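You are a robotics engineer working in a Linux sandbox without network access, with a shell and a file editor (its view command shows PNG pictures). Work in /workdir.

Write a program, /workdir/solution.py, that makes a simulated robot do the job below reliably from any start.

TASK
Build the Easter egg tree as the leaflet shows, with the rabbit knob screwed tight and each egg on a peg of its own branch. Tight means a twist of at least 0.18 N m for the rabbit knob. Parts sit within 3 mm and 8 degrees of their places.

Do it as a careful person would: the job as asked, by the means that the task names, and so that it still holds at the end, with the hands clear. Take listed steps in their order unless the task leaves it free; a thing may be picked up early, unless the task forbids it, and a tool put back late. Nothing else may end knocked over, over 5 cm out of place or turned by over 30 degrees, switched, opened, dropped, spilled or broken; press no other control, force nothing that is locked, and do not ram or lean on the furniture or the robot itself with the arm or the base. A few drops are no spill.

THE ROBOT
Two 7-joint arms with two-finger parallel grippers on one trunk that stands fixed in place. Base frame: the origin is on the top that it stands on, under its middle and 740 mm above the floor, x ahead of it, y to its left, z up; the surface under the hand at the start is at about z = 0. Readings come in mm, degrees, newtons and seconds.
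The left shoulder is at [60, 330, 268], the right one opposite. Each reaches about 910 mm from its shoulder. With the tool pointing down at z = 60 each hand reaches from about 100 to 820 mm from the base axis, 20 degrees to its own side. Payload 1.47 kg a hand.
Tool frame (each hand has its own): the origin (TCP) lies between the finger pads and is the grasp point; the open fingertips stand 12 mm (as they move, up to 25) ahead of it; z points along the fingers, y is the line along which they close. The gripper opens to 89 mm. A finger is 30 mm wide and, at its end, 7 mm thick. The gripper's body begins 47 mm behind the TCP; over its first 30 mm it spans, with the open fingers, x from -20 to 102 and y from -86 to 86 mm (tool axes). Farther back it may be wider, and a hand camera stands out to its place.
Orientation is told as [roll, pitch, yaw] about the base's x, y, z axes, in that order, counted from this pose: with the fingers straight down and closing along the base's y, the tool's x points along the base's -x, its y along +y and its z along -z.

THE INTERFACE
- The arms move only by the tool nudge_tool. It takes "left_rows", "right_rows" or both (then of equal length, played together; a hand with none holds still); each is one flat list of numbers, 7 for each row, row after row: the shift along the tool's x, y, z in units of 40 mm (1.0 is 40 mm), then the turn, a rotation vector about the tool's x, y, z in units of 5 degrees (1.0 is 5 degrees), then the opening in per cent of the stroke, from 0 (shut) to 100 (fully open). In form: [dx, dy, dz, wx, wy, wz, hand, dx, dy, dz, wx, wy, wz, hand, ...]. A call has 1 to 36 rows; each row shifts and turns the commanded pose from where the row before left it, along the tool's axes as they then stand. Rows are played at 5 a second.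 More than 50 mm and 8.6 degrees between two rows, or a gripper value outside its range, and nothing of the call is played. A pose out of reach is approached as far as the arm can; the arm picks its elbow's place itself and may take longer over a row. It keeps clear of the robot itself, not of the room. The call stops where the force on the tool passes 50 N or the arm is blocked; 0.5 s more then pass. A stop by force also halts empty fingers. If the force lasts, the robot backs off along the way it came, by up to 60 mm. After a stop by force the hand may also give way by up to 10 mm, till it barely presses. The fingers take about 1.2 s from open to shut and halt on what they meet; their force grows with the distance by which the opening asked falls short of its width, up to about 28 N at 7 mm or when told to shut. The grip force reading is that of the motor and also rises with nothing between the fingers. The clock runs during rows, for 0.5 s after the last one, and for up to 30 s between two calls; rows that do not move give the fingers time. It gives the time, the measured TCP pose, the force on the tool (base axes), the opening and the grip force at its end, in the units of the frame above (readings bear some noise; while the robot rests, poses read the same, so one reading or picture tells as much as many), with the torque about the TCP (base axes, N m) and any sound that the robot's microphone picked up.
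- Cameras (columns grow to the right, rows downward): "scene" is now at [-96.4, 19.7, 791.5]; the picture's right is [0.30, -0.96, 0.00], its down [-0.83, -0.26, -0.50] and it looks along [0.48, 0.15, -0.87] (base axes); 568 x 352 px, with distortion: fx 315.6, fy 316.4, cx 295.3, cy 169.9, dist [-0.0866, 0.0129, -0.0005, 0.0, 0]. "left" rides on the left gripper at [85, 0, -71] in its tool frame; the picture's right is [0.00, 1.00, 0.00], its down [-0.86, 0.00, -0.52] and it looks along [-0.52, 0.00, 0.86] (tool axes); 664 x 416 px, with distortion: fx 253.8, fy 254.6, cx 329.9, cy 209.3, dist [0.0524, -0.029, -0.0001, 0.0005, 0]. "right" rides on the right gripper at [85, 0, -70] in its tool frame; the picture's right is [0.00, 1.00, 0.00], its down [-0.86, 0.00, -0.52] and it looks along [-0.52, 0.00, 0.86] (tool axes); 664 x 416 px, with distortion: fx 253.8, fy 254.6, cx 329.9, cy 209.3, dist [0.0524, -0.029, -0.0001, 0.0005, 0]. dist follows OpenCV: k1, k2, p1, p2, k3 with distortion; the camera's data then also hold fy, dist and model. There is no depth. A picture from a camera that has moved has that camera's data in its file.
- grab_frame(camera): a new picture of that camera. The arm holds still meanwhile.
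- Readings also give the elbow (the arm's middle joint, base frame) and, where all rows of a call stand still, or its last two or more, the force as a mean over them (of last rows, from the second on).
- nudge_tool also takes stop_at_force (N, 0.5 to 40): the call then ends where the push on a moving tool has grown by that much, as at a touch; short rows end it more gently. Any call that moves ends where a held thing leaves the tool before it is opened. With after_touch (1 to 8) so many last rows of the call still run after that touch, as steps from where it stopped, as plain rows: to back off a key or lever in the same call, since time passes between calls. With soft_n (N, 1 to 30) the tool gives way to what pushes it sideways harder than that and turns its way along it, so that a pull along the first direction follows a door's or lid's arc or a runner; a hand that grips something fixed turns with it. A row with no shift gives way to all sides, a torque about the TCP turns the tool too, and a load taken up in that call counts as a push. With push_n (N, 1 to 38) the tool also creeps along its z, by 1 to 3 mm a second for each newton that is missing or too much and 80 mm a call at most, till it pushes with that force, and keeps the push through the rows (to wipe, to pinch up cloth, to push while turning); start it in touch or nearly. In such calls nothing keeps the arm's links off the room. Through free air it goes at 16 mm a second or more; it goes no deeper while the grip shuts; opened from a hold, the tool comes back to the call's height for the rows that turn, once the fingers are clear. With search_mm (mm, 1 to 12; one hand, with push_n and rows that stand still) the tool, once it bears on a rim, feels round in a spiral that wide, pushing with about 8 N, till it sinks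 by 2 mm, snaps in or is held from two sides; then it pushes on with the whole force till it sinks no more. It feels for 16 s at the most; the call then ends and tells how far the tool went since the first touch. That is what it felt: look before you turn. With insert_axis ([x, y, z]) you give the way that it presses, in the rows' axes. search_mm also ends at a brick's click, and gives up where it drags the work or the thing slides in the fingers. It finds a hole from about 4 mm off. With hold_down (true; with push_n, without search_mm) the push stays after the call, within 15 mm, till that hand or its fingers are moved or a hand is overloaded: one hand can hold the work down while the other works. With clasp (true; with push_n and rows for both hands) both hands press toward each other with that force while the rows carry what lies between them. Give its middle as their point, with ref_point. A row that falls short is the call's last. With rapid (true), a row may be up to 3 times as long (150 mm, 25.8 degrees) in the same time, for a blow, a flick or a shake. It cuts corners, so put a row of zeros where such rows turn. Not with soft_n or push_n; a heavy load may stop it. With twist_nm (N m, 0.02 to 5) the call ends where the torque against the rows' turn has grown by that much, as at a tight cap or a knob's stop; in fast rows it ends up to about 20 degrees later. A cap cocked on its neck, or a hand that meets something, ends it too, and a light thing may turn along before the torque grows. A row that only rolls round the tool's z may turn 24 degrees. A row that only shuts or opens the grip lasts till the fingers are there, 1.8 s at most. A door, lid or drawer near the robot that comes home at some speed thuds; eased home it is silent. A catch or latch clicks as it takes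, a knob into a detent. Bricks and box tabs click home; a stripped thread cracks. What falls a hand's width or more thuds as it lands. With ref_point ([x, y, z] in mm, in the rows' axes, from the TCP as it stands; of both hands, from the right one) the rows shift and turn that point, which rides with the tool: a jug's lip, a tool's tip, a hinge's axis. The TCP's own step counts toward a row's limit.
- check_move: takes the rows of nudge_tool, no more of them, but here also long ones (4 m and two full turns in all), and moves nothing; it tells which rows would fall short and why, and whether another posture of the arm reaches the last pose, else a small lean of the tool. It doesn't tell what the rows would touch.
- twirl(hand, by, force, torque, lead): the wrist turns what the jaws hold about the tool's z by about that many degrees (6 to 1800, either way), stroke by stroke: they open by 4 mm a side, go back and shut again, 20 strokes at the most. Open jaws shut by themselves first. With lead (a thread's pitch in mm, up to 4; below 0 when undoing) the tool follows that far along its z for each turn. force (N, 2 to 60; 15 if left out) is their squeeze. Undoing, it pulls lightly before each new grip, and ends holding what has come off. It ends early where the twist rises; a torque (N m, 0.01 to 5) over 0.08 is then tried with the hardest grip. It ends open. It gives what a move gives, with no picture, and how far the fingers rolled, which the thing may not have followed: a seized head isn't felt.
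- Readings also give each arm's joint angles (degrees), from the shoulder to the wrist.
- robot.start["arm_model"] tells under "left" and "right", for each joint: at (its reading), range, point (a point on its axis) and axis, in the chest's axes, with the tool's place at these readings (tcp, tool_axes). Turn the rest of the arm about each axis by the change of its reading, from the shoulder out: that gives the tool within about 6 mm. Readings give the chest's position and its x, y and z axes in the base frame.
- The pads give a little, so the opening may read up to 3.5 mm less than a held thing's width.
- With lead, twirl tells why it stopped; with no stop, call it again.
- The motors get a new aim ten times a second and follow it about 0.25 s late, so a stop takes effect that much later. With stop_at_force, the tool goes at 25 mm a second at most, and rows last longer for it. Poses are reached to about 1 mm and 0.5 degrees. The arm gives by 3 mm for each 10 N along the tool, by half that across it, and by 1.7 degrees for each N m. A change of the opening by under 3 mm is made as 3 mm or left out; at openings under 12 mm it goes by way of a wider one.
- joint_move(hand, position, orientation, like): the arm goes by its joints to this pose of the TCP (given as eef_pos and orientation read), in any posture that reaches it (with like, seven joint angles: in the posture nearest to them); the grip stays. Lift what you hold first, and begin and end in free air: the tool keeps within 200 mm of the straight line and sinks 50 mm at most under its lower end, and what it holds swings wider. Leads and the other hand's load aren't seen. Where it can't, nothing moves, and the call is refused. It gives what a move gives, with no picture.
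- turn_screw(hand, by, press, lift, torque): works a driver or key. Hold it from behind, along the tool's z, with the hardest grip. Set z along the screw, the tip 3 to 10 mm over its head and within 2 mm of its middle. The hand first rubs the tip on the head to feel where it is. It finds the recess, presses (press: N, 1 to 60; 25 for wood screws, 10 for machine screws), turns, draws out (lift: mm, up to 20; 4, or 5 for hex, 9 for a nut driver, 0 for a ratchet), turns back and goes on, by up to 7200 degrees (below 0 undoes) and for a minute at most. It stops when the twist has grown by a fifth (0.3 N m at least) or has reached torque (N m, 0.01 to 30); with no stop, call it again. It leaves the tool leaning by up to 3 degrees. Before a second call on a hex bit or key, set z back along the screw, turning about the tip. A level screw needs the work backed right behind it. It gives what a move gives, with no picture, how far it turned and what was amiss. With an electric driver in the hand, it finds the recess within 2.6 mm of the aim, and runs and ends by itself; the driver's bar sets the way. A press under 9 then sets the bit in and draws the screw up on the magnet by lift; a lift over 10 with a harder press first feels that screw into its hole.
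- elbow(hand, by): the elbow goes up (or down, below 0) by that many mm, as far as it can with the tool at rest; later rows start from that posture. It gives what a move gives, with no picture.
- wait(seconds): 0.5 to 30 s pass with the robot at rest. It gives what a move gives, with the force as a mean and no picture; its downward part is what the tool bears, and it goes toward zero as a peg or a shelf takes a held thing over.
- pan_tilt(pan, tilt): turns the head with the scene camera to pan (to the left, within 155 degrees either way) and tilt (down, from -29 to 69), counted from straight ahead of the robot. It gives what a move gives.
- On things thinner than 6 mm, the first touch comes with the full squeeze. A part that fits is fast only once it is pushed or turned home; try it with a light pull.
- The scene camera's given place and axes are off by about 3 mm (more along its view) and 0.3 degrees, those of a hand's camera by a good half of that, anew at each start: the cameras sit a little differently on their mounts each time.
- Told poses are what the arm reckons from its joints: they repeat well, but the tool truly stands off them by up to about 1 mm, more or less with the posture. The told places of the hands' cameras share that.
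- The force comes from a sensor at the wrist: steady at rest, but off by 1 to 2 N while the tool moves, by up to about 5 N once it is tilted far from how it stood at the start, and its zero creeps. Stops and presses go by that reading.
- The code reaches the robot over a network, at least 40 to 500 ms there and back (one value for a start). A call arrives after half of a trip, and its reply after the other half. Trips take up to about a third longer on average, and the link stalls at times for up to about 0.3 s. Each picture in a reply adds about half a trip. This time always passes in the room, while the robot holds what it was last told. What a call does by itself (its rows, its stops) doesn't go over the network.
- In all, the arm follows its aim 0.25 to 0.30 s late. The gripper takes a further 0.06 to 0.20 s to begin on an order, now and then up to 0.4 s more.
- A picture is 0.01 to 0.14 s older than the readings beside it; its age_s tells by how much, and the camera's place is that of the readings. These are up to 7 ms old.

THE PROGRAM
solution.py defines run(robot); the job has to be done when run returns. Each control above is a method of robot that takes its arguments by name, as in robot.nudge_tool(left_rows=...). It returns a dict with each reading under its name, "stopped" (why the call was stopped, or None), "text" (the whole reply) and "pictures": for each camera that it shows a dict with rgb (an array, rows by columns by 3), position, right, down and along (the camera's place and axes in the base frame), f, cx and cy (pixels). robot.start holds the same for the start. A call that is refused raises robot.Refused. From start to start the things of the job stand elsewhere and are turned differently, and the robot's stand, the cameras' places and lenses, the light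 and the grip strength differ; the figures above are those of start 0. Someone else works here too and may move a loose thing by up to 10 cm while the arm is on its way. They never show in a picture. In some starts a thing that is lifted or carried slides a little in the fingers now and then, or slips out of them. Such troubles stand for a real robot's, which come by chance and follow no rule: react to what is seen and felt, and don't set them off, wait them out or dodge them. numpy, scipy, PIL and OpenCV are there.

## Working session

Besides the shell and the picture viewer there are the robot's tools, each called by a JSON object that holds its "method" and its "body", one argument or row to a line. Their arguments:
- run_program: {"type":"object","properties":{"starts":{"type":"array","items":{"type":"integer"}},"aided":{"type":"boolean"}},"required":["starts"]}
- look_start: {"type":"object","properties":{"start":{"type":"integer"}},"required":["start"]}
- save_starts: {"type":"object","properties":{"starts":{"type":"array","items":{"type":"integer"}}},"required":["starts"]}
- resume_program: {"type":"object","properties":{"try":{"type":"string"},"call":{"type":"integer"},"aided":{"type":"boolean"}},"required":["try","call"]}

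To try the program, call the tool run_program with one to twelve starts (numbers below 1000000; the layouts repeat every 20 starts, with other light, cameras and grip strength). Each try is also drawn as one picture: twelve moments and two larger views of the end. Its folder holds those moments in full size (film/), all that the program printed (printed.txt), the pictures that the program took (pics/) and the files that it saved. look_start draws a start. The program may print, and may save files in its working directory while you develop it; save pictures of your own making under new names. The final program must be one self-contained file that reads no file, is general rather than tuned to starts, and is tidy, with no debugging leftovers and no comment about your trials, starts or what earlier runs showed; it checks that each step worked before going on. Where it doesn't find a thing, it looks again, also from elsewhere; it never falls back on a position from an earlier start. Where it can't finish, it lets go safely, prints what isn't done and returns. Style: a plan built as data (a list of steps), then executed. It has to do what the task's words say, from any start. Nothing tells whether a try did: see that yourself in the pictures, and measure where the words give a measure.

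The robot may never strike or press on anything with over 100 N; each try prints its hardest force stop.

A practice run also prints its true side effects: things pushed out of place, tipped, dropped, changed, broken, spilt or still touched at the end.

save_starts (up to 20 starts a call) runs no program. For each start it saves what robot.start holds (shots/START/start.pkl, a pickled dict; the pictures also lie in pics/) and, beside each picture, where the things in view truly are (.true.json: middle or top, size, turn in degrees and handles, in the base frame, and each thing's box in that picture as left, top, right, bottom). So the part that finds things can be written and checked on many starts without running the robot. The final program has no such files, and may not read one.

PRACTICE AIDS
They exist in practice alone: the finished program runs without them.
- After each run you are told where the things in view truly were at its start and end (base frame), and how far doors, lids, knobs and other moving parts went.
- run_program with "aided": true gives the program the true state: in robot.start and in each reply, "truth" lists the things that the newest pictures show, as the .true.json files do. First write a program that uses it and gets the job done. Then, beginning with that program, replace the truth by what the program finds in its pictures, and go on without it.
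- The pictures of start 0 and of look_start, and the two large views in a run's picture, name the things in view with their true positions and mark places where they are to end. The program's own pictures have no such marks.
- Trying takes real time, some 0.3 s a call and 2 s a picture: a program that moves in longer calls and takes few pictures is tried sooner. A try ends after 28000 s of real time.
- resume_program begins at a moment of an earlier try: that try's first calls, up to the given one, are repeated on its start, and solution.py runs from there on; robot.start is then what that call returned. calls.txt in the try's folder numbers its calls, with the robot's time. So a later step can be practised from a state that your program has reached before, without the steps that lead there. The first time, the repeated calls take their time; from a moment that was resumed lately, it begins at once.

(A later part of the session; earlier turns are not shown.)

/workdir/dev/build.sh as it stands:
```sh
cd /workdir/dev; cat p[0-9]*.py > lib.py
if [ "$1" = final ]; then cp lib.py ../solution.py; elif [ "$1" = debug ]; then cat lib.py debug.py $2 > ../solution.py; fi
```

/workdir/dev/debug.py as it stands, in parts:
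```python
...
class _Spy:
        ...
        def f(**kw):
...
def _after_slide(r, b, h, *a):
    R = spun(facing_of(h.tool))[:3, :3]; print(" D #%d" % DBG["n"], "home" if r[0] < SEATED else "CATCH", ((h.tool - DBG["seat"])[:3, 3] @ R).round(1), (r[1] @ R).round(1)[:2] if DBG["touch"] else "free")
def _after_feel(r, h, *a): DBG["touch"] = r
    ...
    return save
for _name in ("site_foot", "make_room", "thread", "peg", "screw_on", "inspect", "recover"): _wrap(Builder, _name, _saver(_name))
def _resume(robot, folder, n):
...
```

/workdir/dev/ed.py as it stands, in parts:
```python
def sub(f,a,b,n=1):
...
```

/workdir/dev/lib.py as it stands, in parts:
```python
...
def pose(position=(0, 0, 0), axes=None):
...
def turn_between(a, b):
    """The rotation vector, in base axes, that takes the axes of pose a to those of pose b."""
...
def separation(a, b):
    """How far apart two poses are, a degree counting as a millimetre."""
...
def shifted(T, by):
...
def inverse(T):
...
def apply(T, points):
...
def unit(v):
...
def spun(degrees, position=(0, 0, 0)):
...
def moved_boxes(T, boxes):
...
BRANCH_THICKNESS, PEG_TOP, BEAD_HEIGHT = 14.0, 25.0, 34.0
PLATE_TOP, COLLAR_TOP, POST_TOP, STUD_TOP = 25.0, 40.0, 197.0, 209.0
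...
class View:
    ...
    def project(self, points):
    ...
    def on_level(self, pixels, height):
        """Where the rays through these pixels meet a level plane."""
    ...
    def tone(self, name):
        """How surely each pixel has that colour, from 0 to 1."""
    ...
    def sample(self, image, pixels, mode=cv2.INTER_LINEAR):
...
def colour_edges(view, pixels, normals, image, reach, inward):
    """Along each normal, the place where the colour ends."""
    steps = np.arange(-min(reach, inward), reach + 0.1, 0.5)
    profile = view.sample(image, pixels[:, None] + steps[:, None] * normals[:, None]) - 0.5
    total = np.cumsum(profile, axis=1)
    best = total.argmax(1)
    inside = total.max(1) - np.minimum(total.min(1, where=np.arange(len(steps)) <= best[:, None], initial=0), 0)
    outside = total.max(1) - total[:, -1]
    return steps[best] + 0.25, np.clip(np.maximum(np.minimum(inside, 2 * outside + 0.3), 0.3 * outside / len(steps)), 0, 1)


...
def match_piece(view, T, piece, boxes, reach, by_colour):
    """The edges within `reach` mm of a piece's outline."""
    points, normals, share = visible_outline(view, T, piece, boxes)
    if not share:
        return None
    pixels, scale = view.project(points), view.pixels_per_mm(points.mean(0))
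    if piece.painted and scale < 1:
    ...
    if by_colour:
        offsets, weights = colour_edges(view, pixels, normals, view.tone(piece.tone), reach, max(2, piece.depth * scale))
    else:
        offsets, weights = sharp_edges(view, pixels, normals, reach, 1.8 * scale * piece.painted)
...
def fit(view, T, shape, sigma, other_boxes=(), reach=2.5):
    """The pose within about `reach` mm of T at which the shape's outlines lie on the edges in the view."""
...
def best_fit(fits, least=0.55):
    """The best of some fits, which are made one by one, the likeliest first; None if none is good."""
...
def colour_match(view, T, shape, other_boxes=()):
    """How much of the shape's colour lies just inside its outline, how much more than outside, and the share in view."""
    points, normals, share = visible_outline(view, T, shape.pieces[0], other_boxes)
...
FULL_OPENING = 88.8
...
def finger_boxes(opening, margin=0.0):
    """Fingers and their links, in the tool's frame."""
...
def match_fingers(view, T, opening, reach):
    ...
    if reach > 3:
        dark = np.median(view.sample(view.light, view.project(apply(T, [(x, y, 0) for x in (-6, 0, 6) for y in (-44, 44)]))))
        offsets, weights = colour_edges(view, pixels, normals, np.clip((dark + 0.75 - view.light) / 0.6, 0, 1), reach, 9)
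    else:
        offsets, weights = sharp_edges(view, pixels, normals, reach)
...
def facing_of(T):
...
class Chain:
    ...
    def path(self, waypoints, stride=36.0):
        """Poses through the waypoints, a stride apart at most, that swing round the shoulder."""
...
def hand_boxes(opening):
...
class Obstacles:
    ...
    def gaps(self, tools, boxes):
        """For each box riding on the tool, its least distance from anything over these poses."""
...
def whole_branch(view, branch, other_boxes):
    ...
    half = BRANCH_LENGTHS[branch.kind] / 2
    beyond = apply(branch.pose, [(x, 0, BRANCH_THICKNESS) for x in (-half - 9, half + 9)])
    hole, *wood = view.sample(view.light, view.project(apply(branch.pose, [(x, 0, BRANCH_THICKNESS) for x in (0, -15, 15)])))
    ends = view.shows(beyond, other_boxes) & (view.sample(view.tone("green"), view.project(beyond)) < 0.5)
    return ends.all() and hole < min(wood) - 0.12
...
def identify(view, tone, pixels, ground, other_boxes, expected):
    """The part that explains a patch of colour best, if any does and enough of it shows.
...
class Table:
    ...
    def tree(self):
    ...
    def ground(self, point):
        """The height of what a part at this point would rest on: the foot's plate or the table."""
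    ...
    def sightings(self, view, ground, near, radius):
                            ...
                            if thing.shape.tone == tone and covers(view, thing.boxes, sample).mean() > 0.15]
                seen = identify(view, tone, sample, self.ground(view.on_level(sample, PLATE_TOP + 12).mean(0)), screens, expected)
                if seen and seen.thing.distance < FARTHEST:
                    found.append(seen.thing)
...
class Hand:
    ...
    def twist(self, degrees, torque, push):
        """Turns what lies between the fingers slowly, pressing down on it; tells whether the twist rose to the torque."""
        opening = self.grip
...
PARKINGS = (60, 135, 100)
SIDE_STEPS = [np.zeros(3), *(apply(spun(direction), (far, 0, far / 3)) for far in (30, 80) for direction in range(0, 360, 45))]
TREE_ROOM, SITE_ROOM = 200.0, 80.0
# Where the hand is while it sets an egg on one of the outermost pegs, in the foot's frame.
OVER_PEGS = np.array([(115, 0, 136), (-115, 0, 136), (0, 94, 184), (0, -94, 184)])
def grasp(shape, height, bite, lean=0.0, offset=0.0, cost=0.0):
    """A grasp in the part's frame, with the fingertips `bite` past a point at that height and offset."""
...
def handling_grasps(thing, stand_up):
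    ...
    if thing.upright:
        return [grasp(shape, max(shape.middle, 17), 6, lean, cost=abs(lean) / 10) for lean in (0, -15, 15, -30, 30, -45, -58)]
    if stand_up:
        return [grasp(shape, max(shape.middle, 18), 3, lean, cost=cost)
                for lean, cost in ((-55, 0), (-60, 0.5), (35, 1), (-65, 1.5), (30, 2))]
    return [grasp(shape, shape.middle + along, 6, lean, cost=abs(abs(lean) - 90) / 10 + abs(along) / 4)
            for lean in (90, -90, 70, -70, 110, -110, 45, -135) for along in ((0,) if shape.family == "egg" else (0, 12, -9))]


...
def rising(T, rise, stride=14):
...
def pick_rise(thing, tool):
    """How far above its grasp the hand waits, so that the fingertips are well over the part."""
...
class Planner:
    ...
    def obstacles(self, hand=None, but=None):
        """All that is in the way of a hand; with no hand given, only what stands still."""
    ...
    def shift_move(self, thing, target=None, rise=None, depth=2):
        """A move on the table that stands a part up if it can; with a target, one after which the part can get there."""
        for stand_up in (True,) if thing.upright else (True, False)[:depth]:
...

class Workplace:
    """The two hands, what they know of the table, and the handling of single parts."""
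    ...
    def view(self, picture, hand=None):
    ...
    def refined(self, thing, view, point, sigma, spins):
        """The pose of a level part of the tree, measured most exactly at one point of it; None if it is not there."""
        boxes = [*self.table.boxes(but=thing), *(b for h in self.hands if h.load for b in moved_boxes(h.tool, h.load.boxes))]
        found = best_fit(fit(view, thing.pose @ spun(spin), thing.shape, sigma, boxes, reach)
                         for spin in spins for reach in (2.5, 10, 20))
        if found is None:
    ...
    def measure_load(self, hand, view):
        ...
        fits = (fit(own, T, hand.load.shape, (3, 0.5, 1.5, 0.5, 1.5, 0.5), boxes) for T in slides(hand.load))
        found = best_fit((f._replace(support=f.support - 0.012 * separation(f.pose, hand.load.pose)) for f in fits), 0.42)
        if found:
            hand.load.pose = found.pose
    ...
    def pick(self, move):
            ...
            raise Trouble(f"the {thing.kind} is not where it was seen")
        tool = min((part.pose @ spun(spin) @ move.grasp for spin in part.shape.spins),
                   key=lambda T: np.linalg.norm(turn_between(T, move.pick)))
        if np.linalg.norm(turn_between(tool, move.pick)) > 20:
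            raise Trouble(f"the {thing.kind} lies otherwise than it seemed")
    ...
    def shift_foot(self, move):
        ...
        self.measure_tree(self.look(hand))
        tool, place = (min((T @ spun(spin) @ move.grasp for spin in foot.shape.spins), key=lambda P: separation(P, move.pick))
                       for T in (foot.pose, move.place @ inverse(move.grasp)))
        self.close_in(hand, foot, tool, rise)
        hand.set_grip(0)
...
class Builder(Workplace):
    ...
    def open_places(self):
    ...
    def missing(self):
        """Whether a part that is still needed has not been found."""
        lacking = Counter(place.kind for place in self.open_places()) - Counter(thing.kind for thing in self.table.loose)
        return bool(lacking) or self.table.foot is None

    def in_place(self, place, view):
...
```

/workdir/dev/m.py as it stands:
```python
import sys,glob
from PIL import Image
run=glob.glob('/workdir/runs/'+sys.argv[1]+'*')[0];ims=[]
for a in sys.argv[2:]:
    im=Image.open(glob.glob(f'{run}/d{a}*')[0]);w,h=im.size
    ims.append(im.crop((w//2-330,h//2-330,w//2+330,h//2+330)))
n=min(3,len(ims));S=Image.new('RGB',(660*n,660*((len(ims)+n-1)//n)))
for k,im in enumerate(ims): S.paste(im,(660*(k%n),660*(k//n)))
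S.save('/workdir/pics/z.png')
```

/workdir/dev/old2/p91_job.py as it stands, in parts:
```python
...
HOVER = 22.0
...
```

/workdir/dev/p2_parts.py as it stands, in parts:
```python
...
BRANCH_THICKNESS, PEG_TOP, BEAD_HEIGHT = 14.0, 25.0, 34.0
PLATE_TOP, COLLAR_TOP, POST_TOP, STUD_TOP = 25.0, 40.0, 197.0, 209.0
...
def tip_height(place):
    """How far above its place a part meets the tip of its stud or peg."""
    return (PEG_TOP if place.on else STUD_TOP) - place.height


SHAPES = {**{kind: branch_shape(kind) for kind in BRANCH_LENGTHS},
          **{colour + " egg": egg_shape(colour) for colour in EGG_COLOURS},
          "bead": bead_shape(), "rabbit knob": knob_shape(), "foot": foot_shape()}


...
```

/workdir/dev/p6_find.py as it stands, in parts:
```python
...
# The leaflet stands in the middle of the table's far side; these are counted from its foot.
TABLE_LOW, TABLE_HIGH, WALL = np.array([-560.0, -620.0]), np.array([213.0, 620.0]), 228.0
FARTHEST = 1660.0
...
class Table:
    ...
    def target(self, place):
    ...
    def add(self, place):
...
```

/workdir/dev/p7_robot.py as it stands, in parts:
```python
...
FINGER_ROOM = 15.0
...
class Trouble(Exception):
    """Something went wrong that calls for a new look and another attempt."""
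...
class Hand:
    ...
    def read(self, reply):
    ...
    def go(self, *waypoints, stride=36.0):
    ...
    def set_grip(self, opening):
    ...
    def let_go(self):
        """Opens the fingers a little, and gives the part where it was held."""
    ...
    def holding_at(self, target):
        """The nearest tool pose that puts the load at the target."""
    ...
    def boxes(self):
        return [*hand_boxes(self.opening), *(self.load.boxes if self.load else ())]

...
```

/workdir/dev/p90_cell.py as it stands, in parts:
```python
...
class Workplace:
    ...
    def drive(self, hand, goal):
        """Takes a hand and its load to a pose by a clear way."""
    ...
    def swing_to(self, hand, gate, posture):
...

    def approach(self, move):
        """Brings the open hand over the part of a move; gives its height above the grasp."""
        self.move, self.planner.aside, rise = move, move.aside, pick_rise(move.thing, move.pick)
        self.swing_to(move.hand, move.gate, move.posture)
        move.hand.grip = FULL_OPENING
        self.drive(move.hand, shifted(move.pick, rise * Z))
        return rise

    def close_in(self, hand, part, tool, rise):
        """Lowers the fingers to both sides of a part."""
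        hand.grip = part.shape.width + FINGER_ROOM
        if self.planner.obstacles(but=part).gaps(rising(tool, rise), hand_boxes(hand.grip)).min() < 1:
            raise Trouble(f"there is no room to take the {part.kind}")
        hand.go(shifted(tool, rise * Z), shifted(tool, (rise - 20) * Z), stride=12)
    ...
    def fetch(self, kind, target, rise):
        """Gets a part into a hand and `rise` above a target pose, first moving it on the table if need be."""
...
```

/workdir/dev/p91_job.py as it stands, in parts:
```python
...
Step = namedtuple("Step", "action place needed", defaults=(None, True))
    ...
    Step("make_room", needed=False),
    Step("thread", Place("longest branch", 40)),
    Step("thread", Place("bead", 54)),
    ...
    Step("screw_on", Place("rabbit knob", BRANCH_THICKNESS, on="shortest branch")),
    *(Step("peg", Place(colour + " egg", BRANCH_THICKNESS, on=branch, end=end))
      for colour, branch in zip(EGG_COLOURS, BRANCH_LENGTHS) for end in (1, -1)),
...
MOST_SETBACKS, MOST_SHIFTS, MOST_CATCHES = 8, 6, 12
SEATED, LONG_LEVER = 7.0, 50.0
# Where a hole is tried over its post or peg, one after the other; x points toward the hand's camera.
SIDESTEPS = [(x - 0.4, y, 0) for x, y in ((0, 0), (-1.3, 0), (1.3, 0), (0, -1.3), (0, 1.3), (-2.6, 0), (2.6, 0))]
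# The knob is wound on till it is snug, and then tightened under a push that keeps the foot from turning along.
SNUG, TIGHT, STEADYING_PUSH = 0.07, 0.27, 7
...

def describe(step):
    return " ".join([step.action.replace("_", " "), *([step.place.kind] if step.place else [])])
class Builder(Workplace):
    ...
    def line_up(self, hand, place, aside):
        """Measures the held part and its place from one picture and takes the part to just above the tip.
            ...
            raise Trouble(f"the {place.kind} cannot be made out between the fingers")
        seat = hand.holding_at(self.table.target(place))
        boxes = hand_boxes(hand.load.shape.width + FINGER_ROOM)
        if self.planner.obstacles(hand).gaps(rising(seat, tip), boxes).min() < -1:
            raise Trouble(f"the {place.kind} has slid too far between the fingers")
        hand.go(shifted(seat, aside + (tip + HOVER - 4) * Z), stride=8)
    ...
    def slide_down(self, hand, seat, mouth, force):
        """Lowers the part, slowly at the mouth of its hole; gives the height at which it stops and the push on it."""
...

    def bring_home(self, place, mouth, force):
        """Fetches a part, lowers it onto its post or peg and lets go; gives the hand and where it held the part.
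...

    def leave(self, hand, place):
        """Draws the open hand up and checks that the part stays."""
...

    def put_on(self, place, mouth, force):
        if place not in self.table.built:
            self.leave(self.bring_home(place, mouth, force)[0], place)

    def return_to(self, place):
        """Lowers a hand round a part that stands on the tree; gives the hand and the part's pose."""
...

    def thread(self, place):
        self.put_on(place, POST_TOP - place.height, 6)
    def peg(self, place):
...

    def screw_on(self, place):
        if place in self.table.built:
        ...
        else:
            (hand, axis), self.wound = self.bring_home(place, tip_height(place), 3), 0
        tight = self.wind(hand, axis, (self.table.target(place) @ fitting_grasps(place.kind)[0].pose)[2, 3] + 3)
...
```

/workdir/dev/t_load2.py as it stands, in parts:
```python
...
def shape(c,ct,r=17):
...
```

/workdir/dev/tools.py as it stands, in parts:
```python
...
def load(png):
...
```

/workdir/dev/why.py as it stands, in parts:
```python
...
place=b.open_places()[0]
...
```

```bash
cd /workdir/dev; mkdir -p old6; cp p[0-9]*.py debug.py old6/; cat ed.py; cat > /tmp/e.py <<'E'
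from ed import *
sub('p6_find.py', "np.array([213.0, 620.0]), 228.0", "np.array([203.0, 620.0]), 208.0")
sub('p7_robot.py', "return [*hand_boxes(self.opening), *(self.load.boxes if self.load else ())]",
    "return [*hand_boxes(self.opening), *self.load.boxes] if self.load else hand_boxes(self.grip)")
s = open('p90_cell.py').read()
a = s.index('    def approach(self, move):'); b = s.index('    def close_in(')
s = s[:a] + '''    def approach(self, move):
        """Brings the hand over the part of a move, wide open if there is room; gives its height above the grasp."""
        hand, rise = move.hand, pick_rise(move.thing, move.pick)
        self.move, self.planner.aside = move, move.aside
        self.swing_to(hand, move.gate, move.posture)
        hand.grip = move.thing.shape.width + FINGER_ROOM
        self.drive(hand, shifted(move.pick, rise * Z))
        first_stretch = rising(shifted(hand.aim, -20 * Z), 20)
        if self.planner.obstacles(hand).gaps(first_stretch, finger_boxes(FULL_OPENING)).min() > 12:
            hand.set_grip(FULL_OPENING)
        return rise

''' + s[b:]
open('p90_cell.py', 'w').write(s)

sub('p2_parts.py', '''    return (PEG_TOP if place.on else STUD_TOP) - place.height
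''', '''    return (PEG_TOP if place.on else STUD_TOP) - place.height


def mouth_height(place):
    """How far above its place a part meets what fills its hole: the post, the stud or a peg."""
    return (PEG_TOP if place.on else POST_TOP) - place.height
''')

s = open('p91_job.py').read()
s = s.replace('Step("thread"', 'Step("put_on"').replace('Step("peg"', 'Step("put_on"')
a = s.index('SEATED, LONG_LEVER'); b = s.index('# The knob is wound on')
s = s[:a] + '''# For each family of parts: the force at which it counts as stopped, and how high above its place it may then be.
SEATINGS = {"branch": (6, 4.0), "bead": (6, 4.0), "egg": (3, 4.0), "knob": (3, 7.0)}
CHAMFERS, LONG_LEVER = 5.0, 50.0
''' + s[b:]
s = s.replace('''def describe(step):''', '''Catch = namedtuple("Catch", "offset depth push")


def likeliest_offset(catches):
    """Where a hole most likely slips over its tip, judging by where it has caught, how deep, and with what push.

    Both are chamfered: the better the aim, the deeper the part gets, and it is pushed toward the right place.
    """
    spots = np.array(list(itertools.product(np.linspace(-4, 4, 33), np.linspace(-4, 4, 33), [0])))
    offsets, depths, pushes = map(np.array, zip(*catches))
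    ways = spots[:, None] - offsets
    distances = np.linalg.norm(ways, axis=-1)
    misses = depths - np.maximum(CHAMFERS - distances, 0)
    misses -= misses.sum(1, keepdims=True) / (len(catches) + 0.5)
    odds = 2 * (unit(ways) * np.tanh(pushes)).sum(-1) - 2 * np.exp(-2 * distances ** 2) - np.log1p(2 * misses ** 2)
    return spots[np.argmax(odds.sum(1) - np.linalg.norm(spots, axis=1) / 2)]


def describe(step):''')
s = s.replace('''        seat = hand.holding_at(self.table.target(place))
        boxes''', '''        seat = hand.holding_at(self.table.target(place))
        if abs(hand.load.pose[0, 3]) < 10:
            seat = shifted(seat, apply(spun(facing_of(seat)), AIM_TRIM))
        boxes''')
s = s.replace('''CHAMFERS, LONG_LEVER = 5.0, 50.0
''', '''CHAMFERS, LONG_LEVER = 5.0, 50.0
# A part that is held on the tool's axis is aimed a little away from the hand's camera.
AIM_TRIM = (-0.5, 0, 0)
''')
a = s.index('    def bring_home('); b = s.index('    def leave(')
s = s[:a] + '''    def bring_home(self, place):
        """Fetches a part, lowers it onto its post or peg and lets go; gives the hand and where it held the part.

        A part that catches on the tip is tried a little aside; one that binds farther down gives way to the push.
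        A branch that is held far from its hole tilts each time, so it is pressed less and measured anew sooner.
        """
        hover, mouth = tip_height(place) + HOVER, mouth_height(place)
        hand = self.fetch(place.kind, self.table.target(place), hover)
        force, seated = SEATINGS[hand.load.shape.family]
        force, patience = (3, 2) if abs(hand.load.pose[0, 3]) > LONG_LEVER else (force, 6)
        aside, catches = np.zeros(3), []
        for _ in range(MOST_CATCHES // patience):
            seat = self.line_up(hand, place, aside)
            for _ in range(patience):
                height, push = self.slide_down(hand, shifted(seat, aside), mouth, force)
                if height < seated:
                    self.table.add(place)
                    return hand, hand.let_go().pose
                offset = (hand.tool - seat)[:3, 3] * (1, 1, 0)
                if mouth - height > CHAMFERS + 2:
                    aside = offset + unit(push) * min(1.2, np.linalg.norm(push))
                else:
                    catches.append(Catch(offset, mouth - height, push))
                    aside = likeliest_offset(catches)
                hand.go(shifted(hand.aim, 3 * Z), shifted(seat, aside + (height + 4) * Z), stride=3)
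            hand.go(shifted(seat, hover * Z), stride=15)
        raise Trouble(f"the {place.kind} does not go down to its place")

''' + s[b:]
s = s.replace('''    def put_on(self, place, mouth, force):
        if place not in self.table.built:
            self.leave(self.bring_home(place, mouth, force)[0], place)

''', '')
a = s.index('    def thread(self'); b = s.index('    def screw_on(')
s = s[:a] + '''    def put_on(self, place):
        if place not in self.table.built:
            hand, _ = self.bring_home(place)
            self.leave(hand, place)

''' + s[b:]
s = s.replace("self.bring_home(place, tip_height(place), 3), 0", "self.bring_home(place), 0")
open('p91_job.py', 'w').write(s)
sub('debug.py', '"thread", "peg", ', '"put_on", ')
sub('debug.py', '"home" if r[0] < SEATED', '"home" if r[0] < SEATINGS[h.load.shape.family][1]')
E
PYTHONPATH=.:$PYTHONPATH python3 /tmp/e.py; sh build.sh; python3 -c "import lib"; awk 'length>120 {print FILENAME":"FNR": "length}' p[0-9]*.py; grep -n "thread\|\"peg\"\|\.peg" t_plan.py pl.sh t_st.py why.py res.sh | head
```

```text
def sub(f,a,b,n=1):
    s=open(f).read(); assert s.count(a)>=1,(f,a); open(f,'w').write(s.replace(a,b) if n==0 else s.replace(a,b,n))
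def between(f,a,b,new):
    s=open(f).read(); i=s.index(a); j=s.index(b,i) if b else len(s); open(f,'w').write(s[:i]+new+s[j:])
p3_view.py:158: 123
p3_view.py:201: 121
p3_view.py:253: 121
p4_hand.py:47: 125
p4_hand.py:48: 121
p6_find.py:80: 125
p6_find.py:244: 130
p7_robot.py:113: 122
p8_plan.py:13: 127
p8_plan.py:45: 126
p8_plan.py:50: 126
p8_plan.py:309: 121
p90_cell.py:73: 125
p90_cell.py:100: 122
p90_cell.py:208: 126
p91_job.py:69: 121
```

```bash
cd /workdir/dev; cat > /tmp/e.py <<'E'
from ed import *
sub('p3_view.py', """    return steps[best] + 0.25, np.clip(np.maximum(np.minimum(inside, 2 * outside + 0.3), 0.3 * outside / len(steps)), 0, 1)
""", """    clarity = np.maximum(np.minimum(inside, 2 * outside + 0.3), 0.3 * outside / len(steps))
    return steps[best] + 0.25, np.clip(clarity, 0, 1)
""")
sub('p3_view.py', """        offsets, weights = colour_edges(view, pixels, normals, view.tone(piece.tone), reach, max(2, piece.depth * scale))
""", """        inward = max(2, piece.depth * scale)
        offsets, weights = colour_edges(view, pixels, normals, view.tone(piece.tone), reach, inward)
""")
sub('p3_view.py', '''"""How much of the shape's colour lies just inside its outline, how much more than outside, and the share in view."""''',
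 '''"""How much of its colour lies just inside a shape's outline, how much more than outside, and the share in view."""''')
sub('p4_hand.py', """        dark = np.median(view.sample(view.light, view.project(apply(T, [(x, y, 0) for x in (-6, 0, 6) for y in (-44, 44)]))))
        offsets, weights = colour_edges(view, pixels, normals, np.clip((dark + 0.75 - view.light) / 0.6, 0, 1), reach, 9)
""", """        pads = view.project(apply(T, [(x, y, 0) for x in (-6, 0, 6) for y in (-44, 44)]))
        dark = np.clip((np.median(view.sample(view.light, pads)) + 0.75 - view.light) / 0.6, 0, 1)
        offsets, weights = colour_edges(view, pixels, normals, dark, reach, 9)
""")
sub('p6_find.py', """    beyond = apply(branch.pose, [(x, 0, BRANCH_THICKNESS) for x in (-half - 9, half + 9)])
    hole, *wood = view.sample(view.light, view.project(apply(branch.pose, [(x, 0, BRANCH_THICKNESS) for x in (0, -15, 15)])))
""", """    beyond, middle = (apply(branch.pose, [(x, 0, BRANCH_THICKNESS) for x in along])
                      for along in ((-half - 9, half + 9), (0, -15, 15)))
    hole, *wood = view.sample(view.light, view.project(middle))
""")
sub('p6_find.py', """                seen = identify(view, tone, sample, self.ground(view.on_level(sample, PLATE_TOP + 12).mean(0)), screens, expected)
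""", """                level = self.ground(view.on_level(sample, PLATE_TOP + 12).mean(0))
                seen = identify(view, tone, sample, level, screens, expected)
""")
sub('p7_robot.py', '''"""Turns what lies between the fingers slowly, pressing down on it; tells whether the twist rose to the torque."""''',
 '''"""Slowly turns what lies between the fingers, pressing it down; tells whether the twist rose to the torque."""''')
sub('p8_plan.py', """SIDE_STEPS = [np.zeros(3), *(apply(spun(direction), (far, 0, far / 3)) for far in (30, 80) for direction in range(0, 360, 45))]
""", """SIDE_STEPS = [np.zeros(3),
              *(apply(spun(direction), (far, 0, far / 3)) for far in (30, 80) for direction in range(0, 360, 45))]
""")
sub('p8_plan.py', """        return [grasp(shape, max(shape.middle, 17), 6, lean, cost=abs(lean) / 10) for lean in (0, -15, 15, -30, 30, -45, -58)]
""", """        return [grasp(shape, max(shape.middle, 17), 6, lean, cost=abs(lean) / 10)
                for lean in (0, -15, 15, -30, 30, -45, -58)]
""")
sub('p8_plan.py', """    return [grasp(shape, shape.middle + along, 6, lean, cost=abs(abs(lean) - 90) / 10 + abs(along) / 4)
            for lean in (90, -90, 70, -70, 110, -110, 45, -135) for along in ((0,) if shape.family == "egg" else (0, 12, -9))]
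""", """    offsets = (0,) if shape.family == "egg" else (0, 12, -9)
    return [grasp(shape, shape.middle + along, 6, lean, cost=abs(abs(lean) - 90) / 10 + abs(along) / 4)
            for lean in (90, -90, 70, -70, 110, -110, 45, -135) for along in offsets]
""")
sub('p8_plan.py', '''"""A move on the table that stands a part up if it can; with a target, one after which the part can get there."""''',
 '''"""A move on the table that stands a part up if it can; with a target, one after which it can get there."""''')
sub('p90_cell.py', """        boxes = [*self.table.boxes(but=thing), *(b for h in self.hands if h.load for b in moved_boxes(h.tool, h.load.boxes))]
        found = best_fit(fit(view, thing.pose @ spun(spin), thing.shape, sigma, boxes, reach)
""", """        loads = [b for hand in self.hands if hand.load for b in moved_boxes(hand.tool, hand.load.boxes)]
        boxes = [*self.table.boxes(but=thing), *loads]
        found = best_fit(fit(view, thing.pose @ spun(spin), thing.shape, sigma, boxes, reach)
""")
sub('p90_cell.py', """        found = best_fit((f._replace(support=f.support - 0.012 * separation(f.pose, hand.load.pose)) for f in fits), 0.42)
""", """        weighed = (f._replace(support=f.support - 0.012 * separation(f.pose, hand.load.pose)) for f in fits)
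        found = best_fit(weighed, 0.42)
""")
sub('p90_cell.py', """        tool, place = (min((T @ spun(spin) @ move.grasp for spin in foot.shape.spins), key=lambda P: separation(P, move.pick))
                       for T in (foot.pose, move.place @ inverse(move.grasp)))
""", """        tool, place = (grasp_like(move, T) for T in (foot.pose, move.place @ inverse(move.grasp)))
""")
sub('p90_cell.py', """        tool = min((part.pose @ spun(spin) @ move.grasp for spin in part.shape.spins),
                   key=lambda T: np.linalg.norm(turn_between(T, move.pick)))
""", """        tool = grasp_like(move, part.pose)
""")
sub('p90_cell.py', '''class Workplace:''', '''def grasp_like(move, T):
    """The tool pose that grasps the part of a move at pose T, turned most nearly as in the move."""
    return min((T @ spun(spin) @ move.grasp for spin in move.thing.shape.spins),
               key=lambda tool: np.linalg.norm(turn_between(tool, move.pick)))


class Workplace:''')
sub('p91_job.py', """        lacking = Counter(place.kind for place in self.open_places()) - Counter(thing.kind for thing in self.table.loose)
        return bool(lacking) or self.table.foot is None
""", """        needed = Counter(place.kind for place in self.open_places())
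        return bool(needed - Counter(thing.kind for thing in self.table.loose)) or self.table.foot is None
""")
E
PYTHONPATH=.:$PYTHONPATH python3 /tmp/e.py; sh build.sh; python3 -c "import lib"; awk 'length>120 {print FILENAME":"FNR": "length}' p[0-9]*.py
cat > t_unused.py <<'E'
import ast,re,collections
src=open('lib.py').read(); tree=ast.parse(src)
names=collections.Counter(re.findall(r'[A-Za-z_]\w*',src))
for n in ast.walk(tree):
    if isinstance(n,(ast.FunctionDef,ast.ClassDef)) and names[n.name]<2: print('unused def',n.name)
    if isinstance(n,ast.FunctionDef):
        loads={x.id for x in ast.walk(n) if isinstance(x,ast.Name) and isinstance(x.ctx,ast.Load)}
        stores={x.id for x in ast.walk(n) if isinstance(x,ast.Name) and isinstance(x.ctx,ast.Store)}|{a.arg for a in n.args.args}
        u=stores-loads-{'_','self'}
        if u: print('unused local',n.name,u)
        if n.end_lineno-n.lineno>26: print('long',n.name,n.end_lineno-n.lineno)
loads={x.id for x in ast.walk(tree) if isinstance(x,ast.Name) and isinstance(x.ctx,ast.Load)}
for n in tree.body:
    if isinstance(n,ast.Assign):
        for x in ast.walk(n):
            if isinstance(x,ast.Name) and isinstance(x.ctx,ast.Store) and x.id not in loads: print('unused global',x.id)
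    if isinstance(n,(ast.Import,ast.ImportFrom)):
        for a in n.names:
            if (a.asname or a.name) not in loads: print('unused import',a.name)
import builtins,symtable
top={x for x in symtable.symtable(src,'l','exec').get_identifiers()}
def walk(t):
    for s in t.get_symbols():
        if s.is_global() and s.is_referenced() and not hasattr(builtins,s.get_name()):
            g=symtable.symtable(src,'l','exec') if False else None
            if s.get_name() not in DEF: print('undefined',t.get_name(),s.get_name())
    for c in t.get_children(): walk(c)
import lib; DEF=set(vars(lib)); walk(symtable.symtable(src,'l','exec'))
attrs={x.attr for x in ast.walk(tree) if isinstance(x,ast.Attribute) and isinstance(x.value,ast.Name) and x.value.id in('self','hand') and isinstance(x.ctx,ast.Load)}
known={x.attr for x in ast.walk(tree) if isinstance(x,ast.Attribute) and isinstance(x.ctx,ast.Store)}|{n.name for n in ast.walk(tree) if isinstance(n,ast.FunctionDef)}
print('unknown attrs',attrs-known)
E
python3 t_unused.py; cat pl.sh; sh pl.sh > /tmp/pl.txt 2>&1; tail -30 /tmp/pl.txt | cut -c1-200
```

```text
unused global X
undefined top kind
undefined top colour
unknown attrs set()
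cd /workdir/dev; sh build.sh; export OMP_NUM_THREADS=1 OPENBLAS_NUM_THREADS=1
timeout 560 python3 t_plan.py 0 1 2 3 4 5 6 7 8 9 > plan_a.txt 2>&1 &
timeout 560 python3 t_plan.py 10 11 12 13 14 15 16 17 18 19 > plan_b.txt 2>&1; wait
cat plan_a.txt plan_b.txt | sed 's/rabbit //; s/ aside=60//; s/J3=-\?0 //; s/\.\]/]/g; s/\. / /g'
longest branch: l c=10.8 off=76 lean=-0 roll=166>35 0.3s
start 9 17 s
  SHIFT knob [ 226 -413] -> [318 252] l c=10.6 off=-19 lean=-60 roll=165>152 aside=135 3.8s
start 10 17 s
  SHIFT early knob [183  78] -> [475 457] l c=6.4 off=-18 lean=-55 roll=-26>-92 3.1s
start 11 12 s
  SHIFT foot [228 157] -47 room 59 -> [264 136] 109 room 121 r c=0.5 off=0 lean=-0 roll=62>43 J3=0
  SHIFT knob [ 313 -312] -> [392 303] r c=6.0 off=-18 lean=-55 roll=5>73 2.9s
start 12 16 s
  SHIFT early knob [300   0] -> [250 298] r c=6.8 off=-18 lean=-55 roll=-52>2 3.2s
  SHIFT early purple egg [ 499 -114] -> [205  40] r c=1.5 off=0 lean=-0 roll=14>6 2.3s
start 13 11 s
  SHIFT knob [  52 -204] -> [ 164 -119] l c=7.8 off=12 lean=35 roll=-83>32 2.7s
purple egg: none
start 14 20 s
  SHIFT early knob [411 247] -> [ 367 -113] r c=8.6 off=12 lean=35 roll=-47>-50 3.7s
start 15 13 s
  SHIFT early bead [458  63] -> [405 -85] r c=0.5 off=0 lean=-0 roll=-10>-5 0.6s
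  SHIFT knob [492 166] -> [455 340] l c=0.9 off=19 lean=90 roll=59>59 1.8s
  SHIFT knob [455 340] -> [455 358] l c=5.7 off=-18 lean=-55 roll=-119>-94 1.3s
start 16 15 s
  SHIFT early knob [300   0] -> [325 248] r c=5.2 off=-18 lean=-55 roll=-52>10 2.5s
start 17 11 s
  SHIFT knob [235  25] -> [ 223 -180] l c=5.3 off=-19 lean=-60 roll=-94>-93 1.6s
start 18 20 s
  SHIFT knob [ 441 -381] -> [268  65] r c=4.7 off=19 lean=90 roll=-71>-62 5.1s
  SHIFT knob [280  65] -> [298 165] r c=4.6 off=-18 lean=-55 roll=117>116 1.8s
start 19 19 s
  SHIFT early knob [388 -71] -> [ 239 -370] l c=5.5 off=-18 lean=-55 roll=-58>-44 1.1s
  SHIFT knob [ 230 -385] -> [ 331 -355] l c=3.2 off=-5 lean=-15 roll=-44>-37 aside=135 6.2s
```

```bash
cd /workdir/dev; cat plan_a.txt plan_b.txt | grep -n "none\|Error\|Trace\|start" | cut -c1-160 | paste -sd' ' | cut -c1-1500; cat t_plan.py; grep -n "\bX\b" lib.py; grep -B12 -A3 "purple egg: none" plan_b.txt | cut -c1-200
```

```text
1:start 0 16 s 3:start 1 13 s 6:start 2 30 s 10:start 3 13 s 12:start 4 9 s 14:start 5 13 s 16:start 6 11 s 19:start 7 11 s 22:start 8 16 s 26:start 9 17 s 28:start 10 17 s 30:start 11 12 s 33:start 12 16 s 36:start 13 11 s 38:purple egg: none 39:start 14 20 s 41:start 15 13 s 45:start 16 15 s 47:start 17 11 s 49:start 18 20 s 52:start 19 19 s
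from t_det2 import *
class Fake:
    class Refused(Exception): pass
    def __init__(s,st): s.start=st
KNOB={}
def world(i):
    st=pickle.load(open(f'../shots/{i}/start.pkl','rb'));V=views_of(st)
    tb=Table(find_leaflet(V.values()))
    for v in V.values(): tb.observe(v)
    knob=[t for t in tb.loose if t.kind=='rabbit knob' and not t.upright]
    tb.loose=[];tb.foot=None
    for t in truth_of(i):
        k=kind_of(t['name']);T=spun(t['yaw'],(*t['centre'][:2],0))
        if k=='foot': tb.foot=Thing(k,T)
        elif k=='rabbit knob':
            if not knob: knob=[Thing(k,lying(SHAPES[k],(*t['centre'][:2],0),t['yaw']))]
        else: tb.loose.append(Thing(k,T))
    if not knob: knob=[Thing('rabbit knob',lying(SHAPES['rabbit knob'],{15:(490,171,0),9:(215,-395,0)}.get(i,(300,0,0)),0))]
    tb.loose+=knob
    r=Fake(st);return tb,[Hand(r,'left'),Hand(r,'right')]
def desc(m): return f"{m.hand.side[0]} c={m.cost:.1f} off={m.grasp[0,3]:.0f} lean={lean_of(m.grasp):.0f} roll={m.hand.chain.polar(m.pick)[3]:.0f}>{m.hand.chain.polar(m.place)[3]:.0f} J3={m.posture[2]:.0f} aside={m.aside}"
def run(i,verbose=True,jitter=None):
    tb,hands=world(i);P=Planner(tb,hands);out=[];B=Builder.__new__(Builder);B.table,B.planner,B.plan,B.hands=tb,P,PLAN,hands;t0=time.time()
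    if jitter: jitter(tb)
    m=P.foot_move()
    if m:
        T=m.place@inverse(m.grasp);out.append(f'  SHIFT foot {tb.foot.pose[:2,3].round()} {heading(tb.foot.pose[:3,0]):.0f} room {P.site_room(tb.foot.pose):.0f} -> {T[:2,3].round()} {heading(T[:3,0]):.0f} room {P.site_room(T):.0f} {desc(m)}');tb.move_tree(Thing('foot',T))
    for rep in range(6):
        t=time.time();m=next(filter(None,map(P.shift_move,P.in_the_way(B.open_places()))),None)
        if not m: break
        out.append(f'  SHIFT early {m.thing.kind} {m.thing.middle[:2].round()} -> {m.place[:2,3].round()} {desc(m)} {time.time()-t:.1f}s');m.thing.pose=m.place@inverse(m.grasp)
    for place in [s.place for s in PLAN if s.place]:
        k,T,rise=place.kind,tb.target(place),tip_height(place)+HOVER
        for rep in range(4):
            t=time.time()
            c=[x for x in tb.loose if x.kind==k]
            if not c: out.append(f'{k}: none');break
            ms=[m for m in (P.best_move(x,fitting_grasps(k),[T],rise) for x in c if x.upright) if m]
            if ms:
                m=min(ms,key=lambda m:m.cost);tb.loose.remove(m.thing);out.append(f'{k}: {desc(m)} {time.time()-t:.1f}s'+' SLOW'*(time.time()-t>8));break
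            m=next(filter(None,(P.shift_move(x,T,rise) for x in c)),None)
            if not m: out.append(f'{k}: FAIL {[x.middle.round() for x in c]} {time.time()-t:.1f}s');tb.loose.remove(c[0]);break
            out.append(f'  SHIFT {k} {m.thing.middle[:2].round()} -> {m.place[:2,3].round()} {desc(m)} {time.time()-t:.1f}s');m.thing.pose=m.place@inverse(m.grasp)
        tb.built[place]=Thing(k,T)
    print('start',i,round(time.time()-t0),'s');print('\n'.join(o for o in out if verbose or 'SHIFT' in o or 'FAIL' in o or 'none' in o or 'SLOW' in o or float(o.split('c=')[1].split()[0])>10),flush=True)
if __name__=='__main__':
    for i in map(int,[a for a in sys.argv[1:] if a!='-v'] or range(20)): run(i,'-v' in sys.argv)
22:X, Y, Z = np.eye(3)
start 10 17 s
  SHIFT early rabbit knob [183.  78.] -> [475. 457.] l c=6.4 off=-18 lean=-55 roll=-26>-92 J3=0 aside=60 3.1s
start 11 12 s
  SHIFT foot [228. 157.] -47 room 59 -> [264. 136.] 109 room 121 r c=0.5 off=0 lean=-0 roll=62>43 J3=0 aside=60
  SHIFT rabbit knob [ 313. -312.] -> [392. 303.] r c=6.0 off=-18 lean=-55 roll=5>73 J3=0 aside=60 2.9s
start 12 16 s
  SHIFT early rabbit knob [300.   0.] -> [250. 298.] r c=6.8 off=-18 lean=-55 roll=-52>2 J3=0 aside=60 3.2s
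  SHIFT early purple egg [ 499. -114.] -> [205.  40.] r c=1.5 off=0 lean=-0 roll=14>6 J3=-0 aside=60 2.3s
start 13 11 s
  SHIFT rabbit knob [  52. -204.] -> [ 164. -119.] l c=7.8 off=12 lean=35 roll=-83>32 J3=0 aside=60 2.7s
purple egg: none
start 14 20 s
  SHIFT early rabbit knob [411. 247.] -> [ 367. -113.] r c=8.6 off=12 lean=35 roll=-47>-50 J3=0 aside=60 3.7s
start 15 13 s
```

```bash
cd /workdir/dev; sed -i 's/^X, Y, Z = np.eye(3)$/Y, Z = np.eye(3)[1:]/' p1_geom.py; grep -n "\bX\b" debug.py t_st.py why.py m.py | head -3; sh build.sh debug; python3 -c "import sys; sys.path.insert(0,'..'); import solution"; df -h /workdir | tail -1
```

```text
/dev/vda        252G  2.6G   79G   4% /
```

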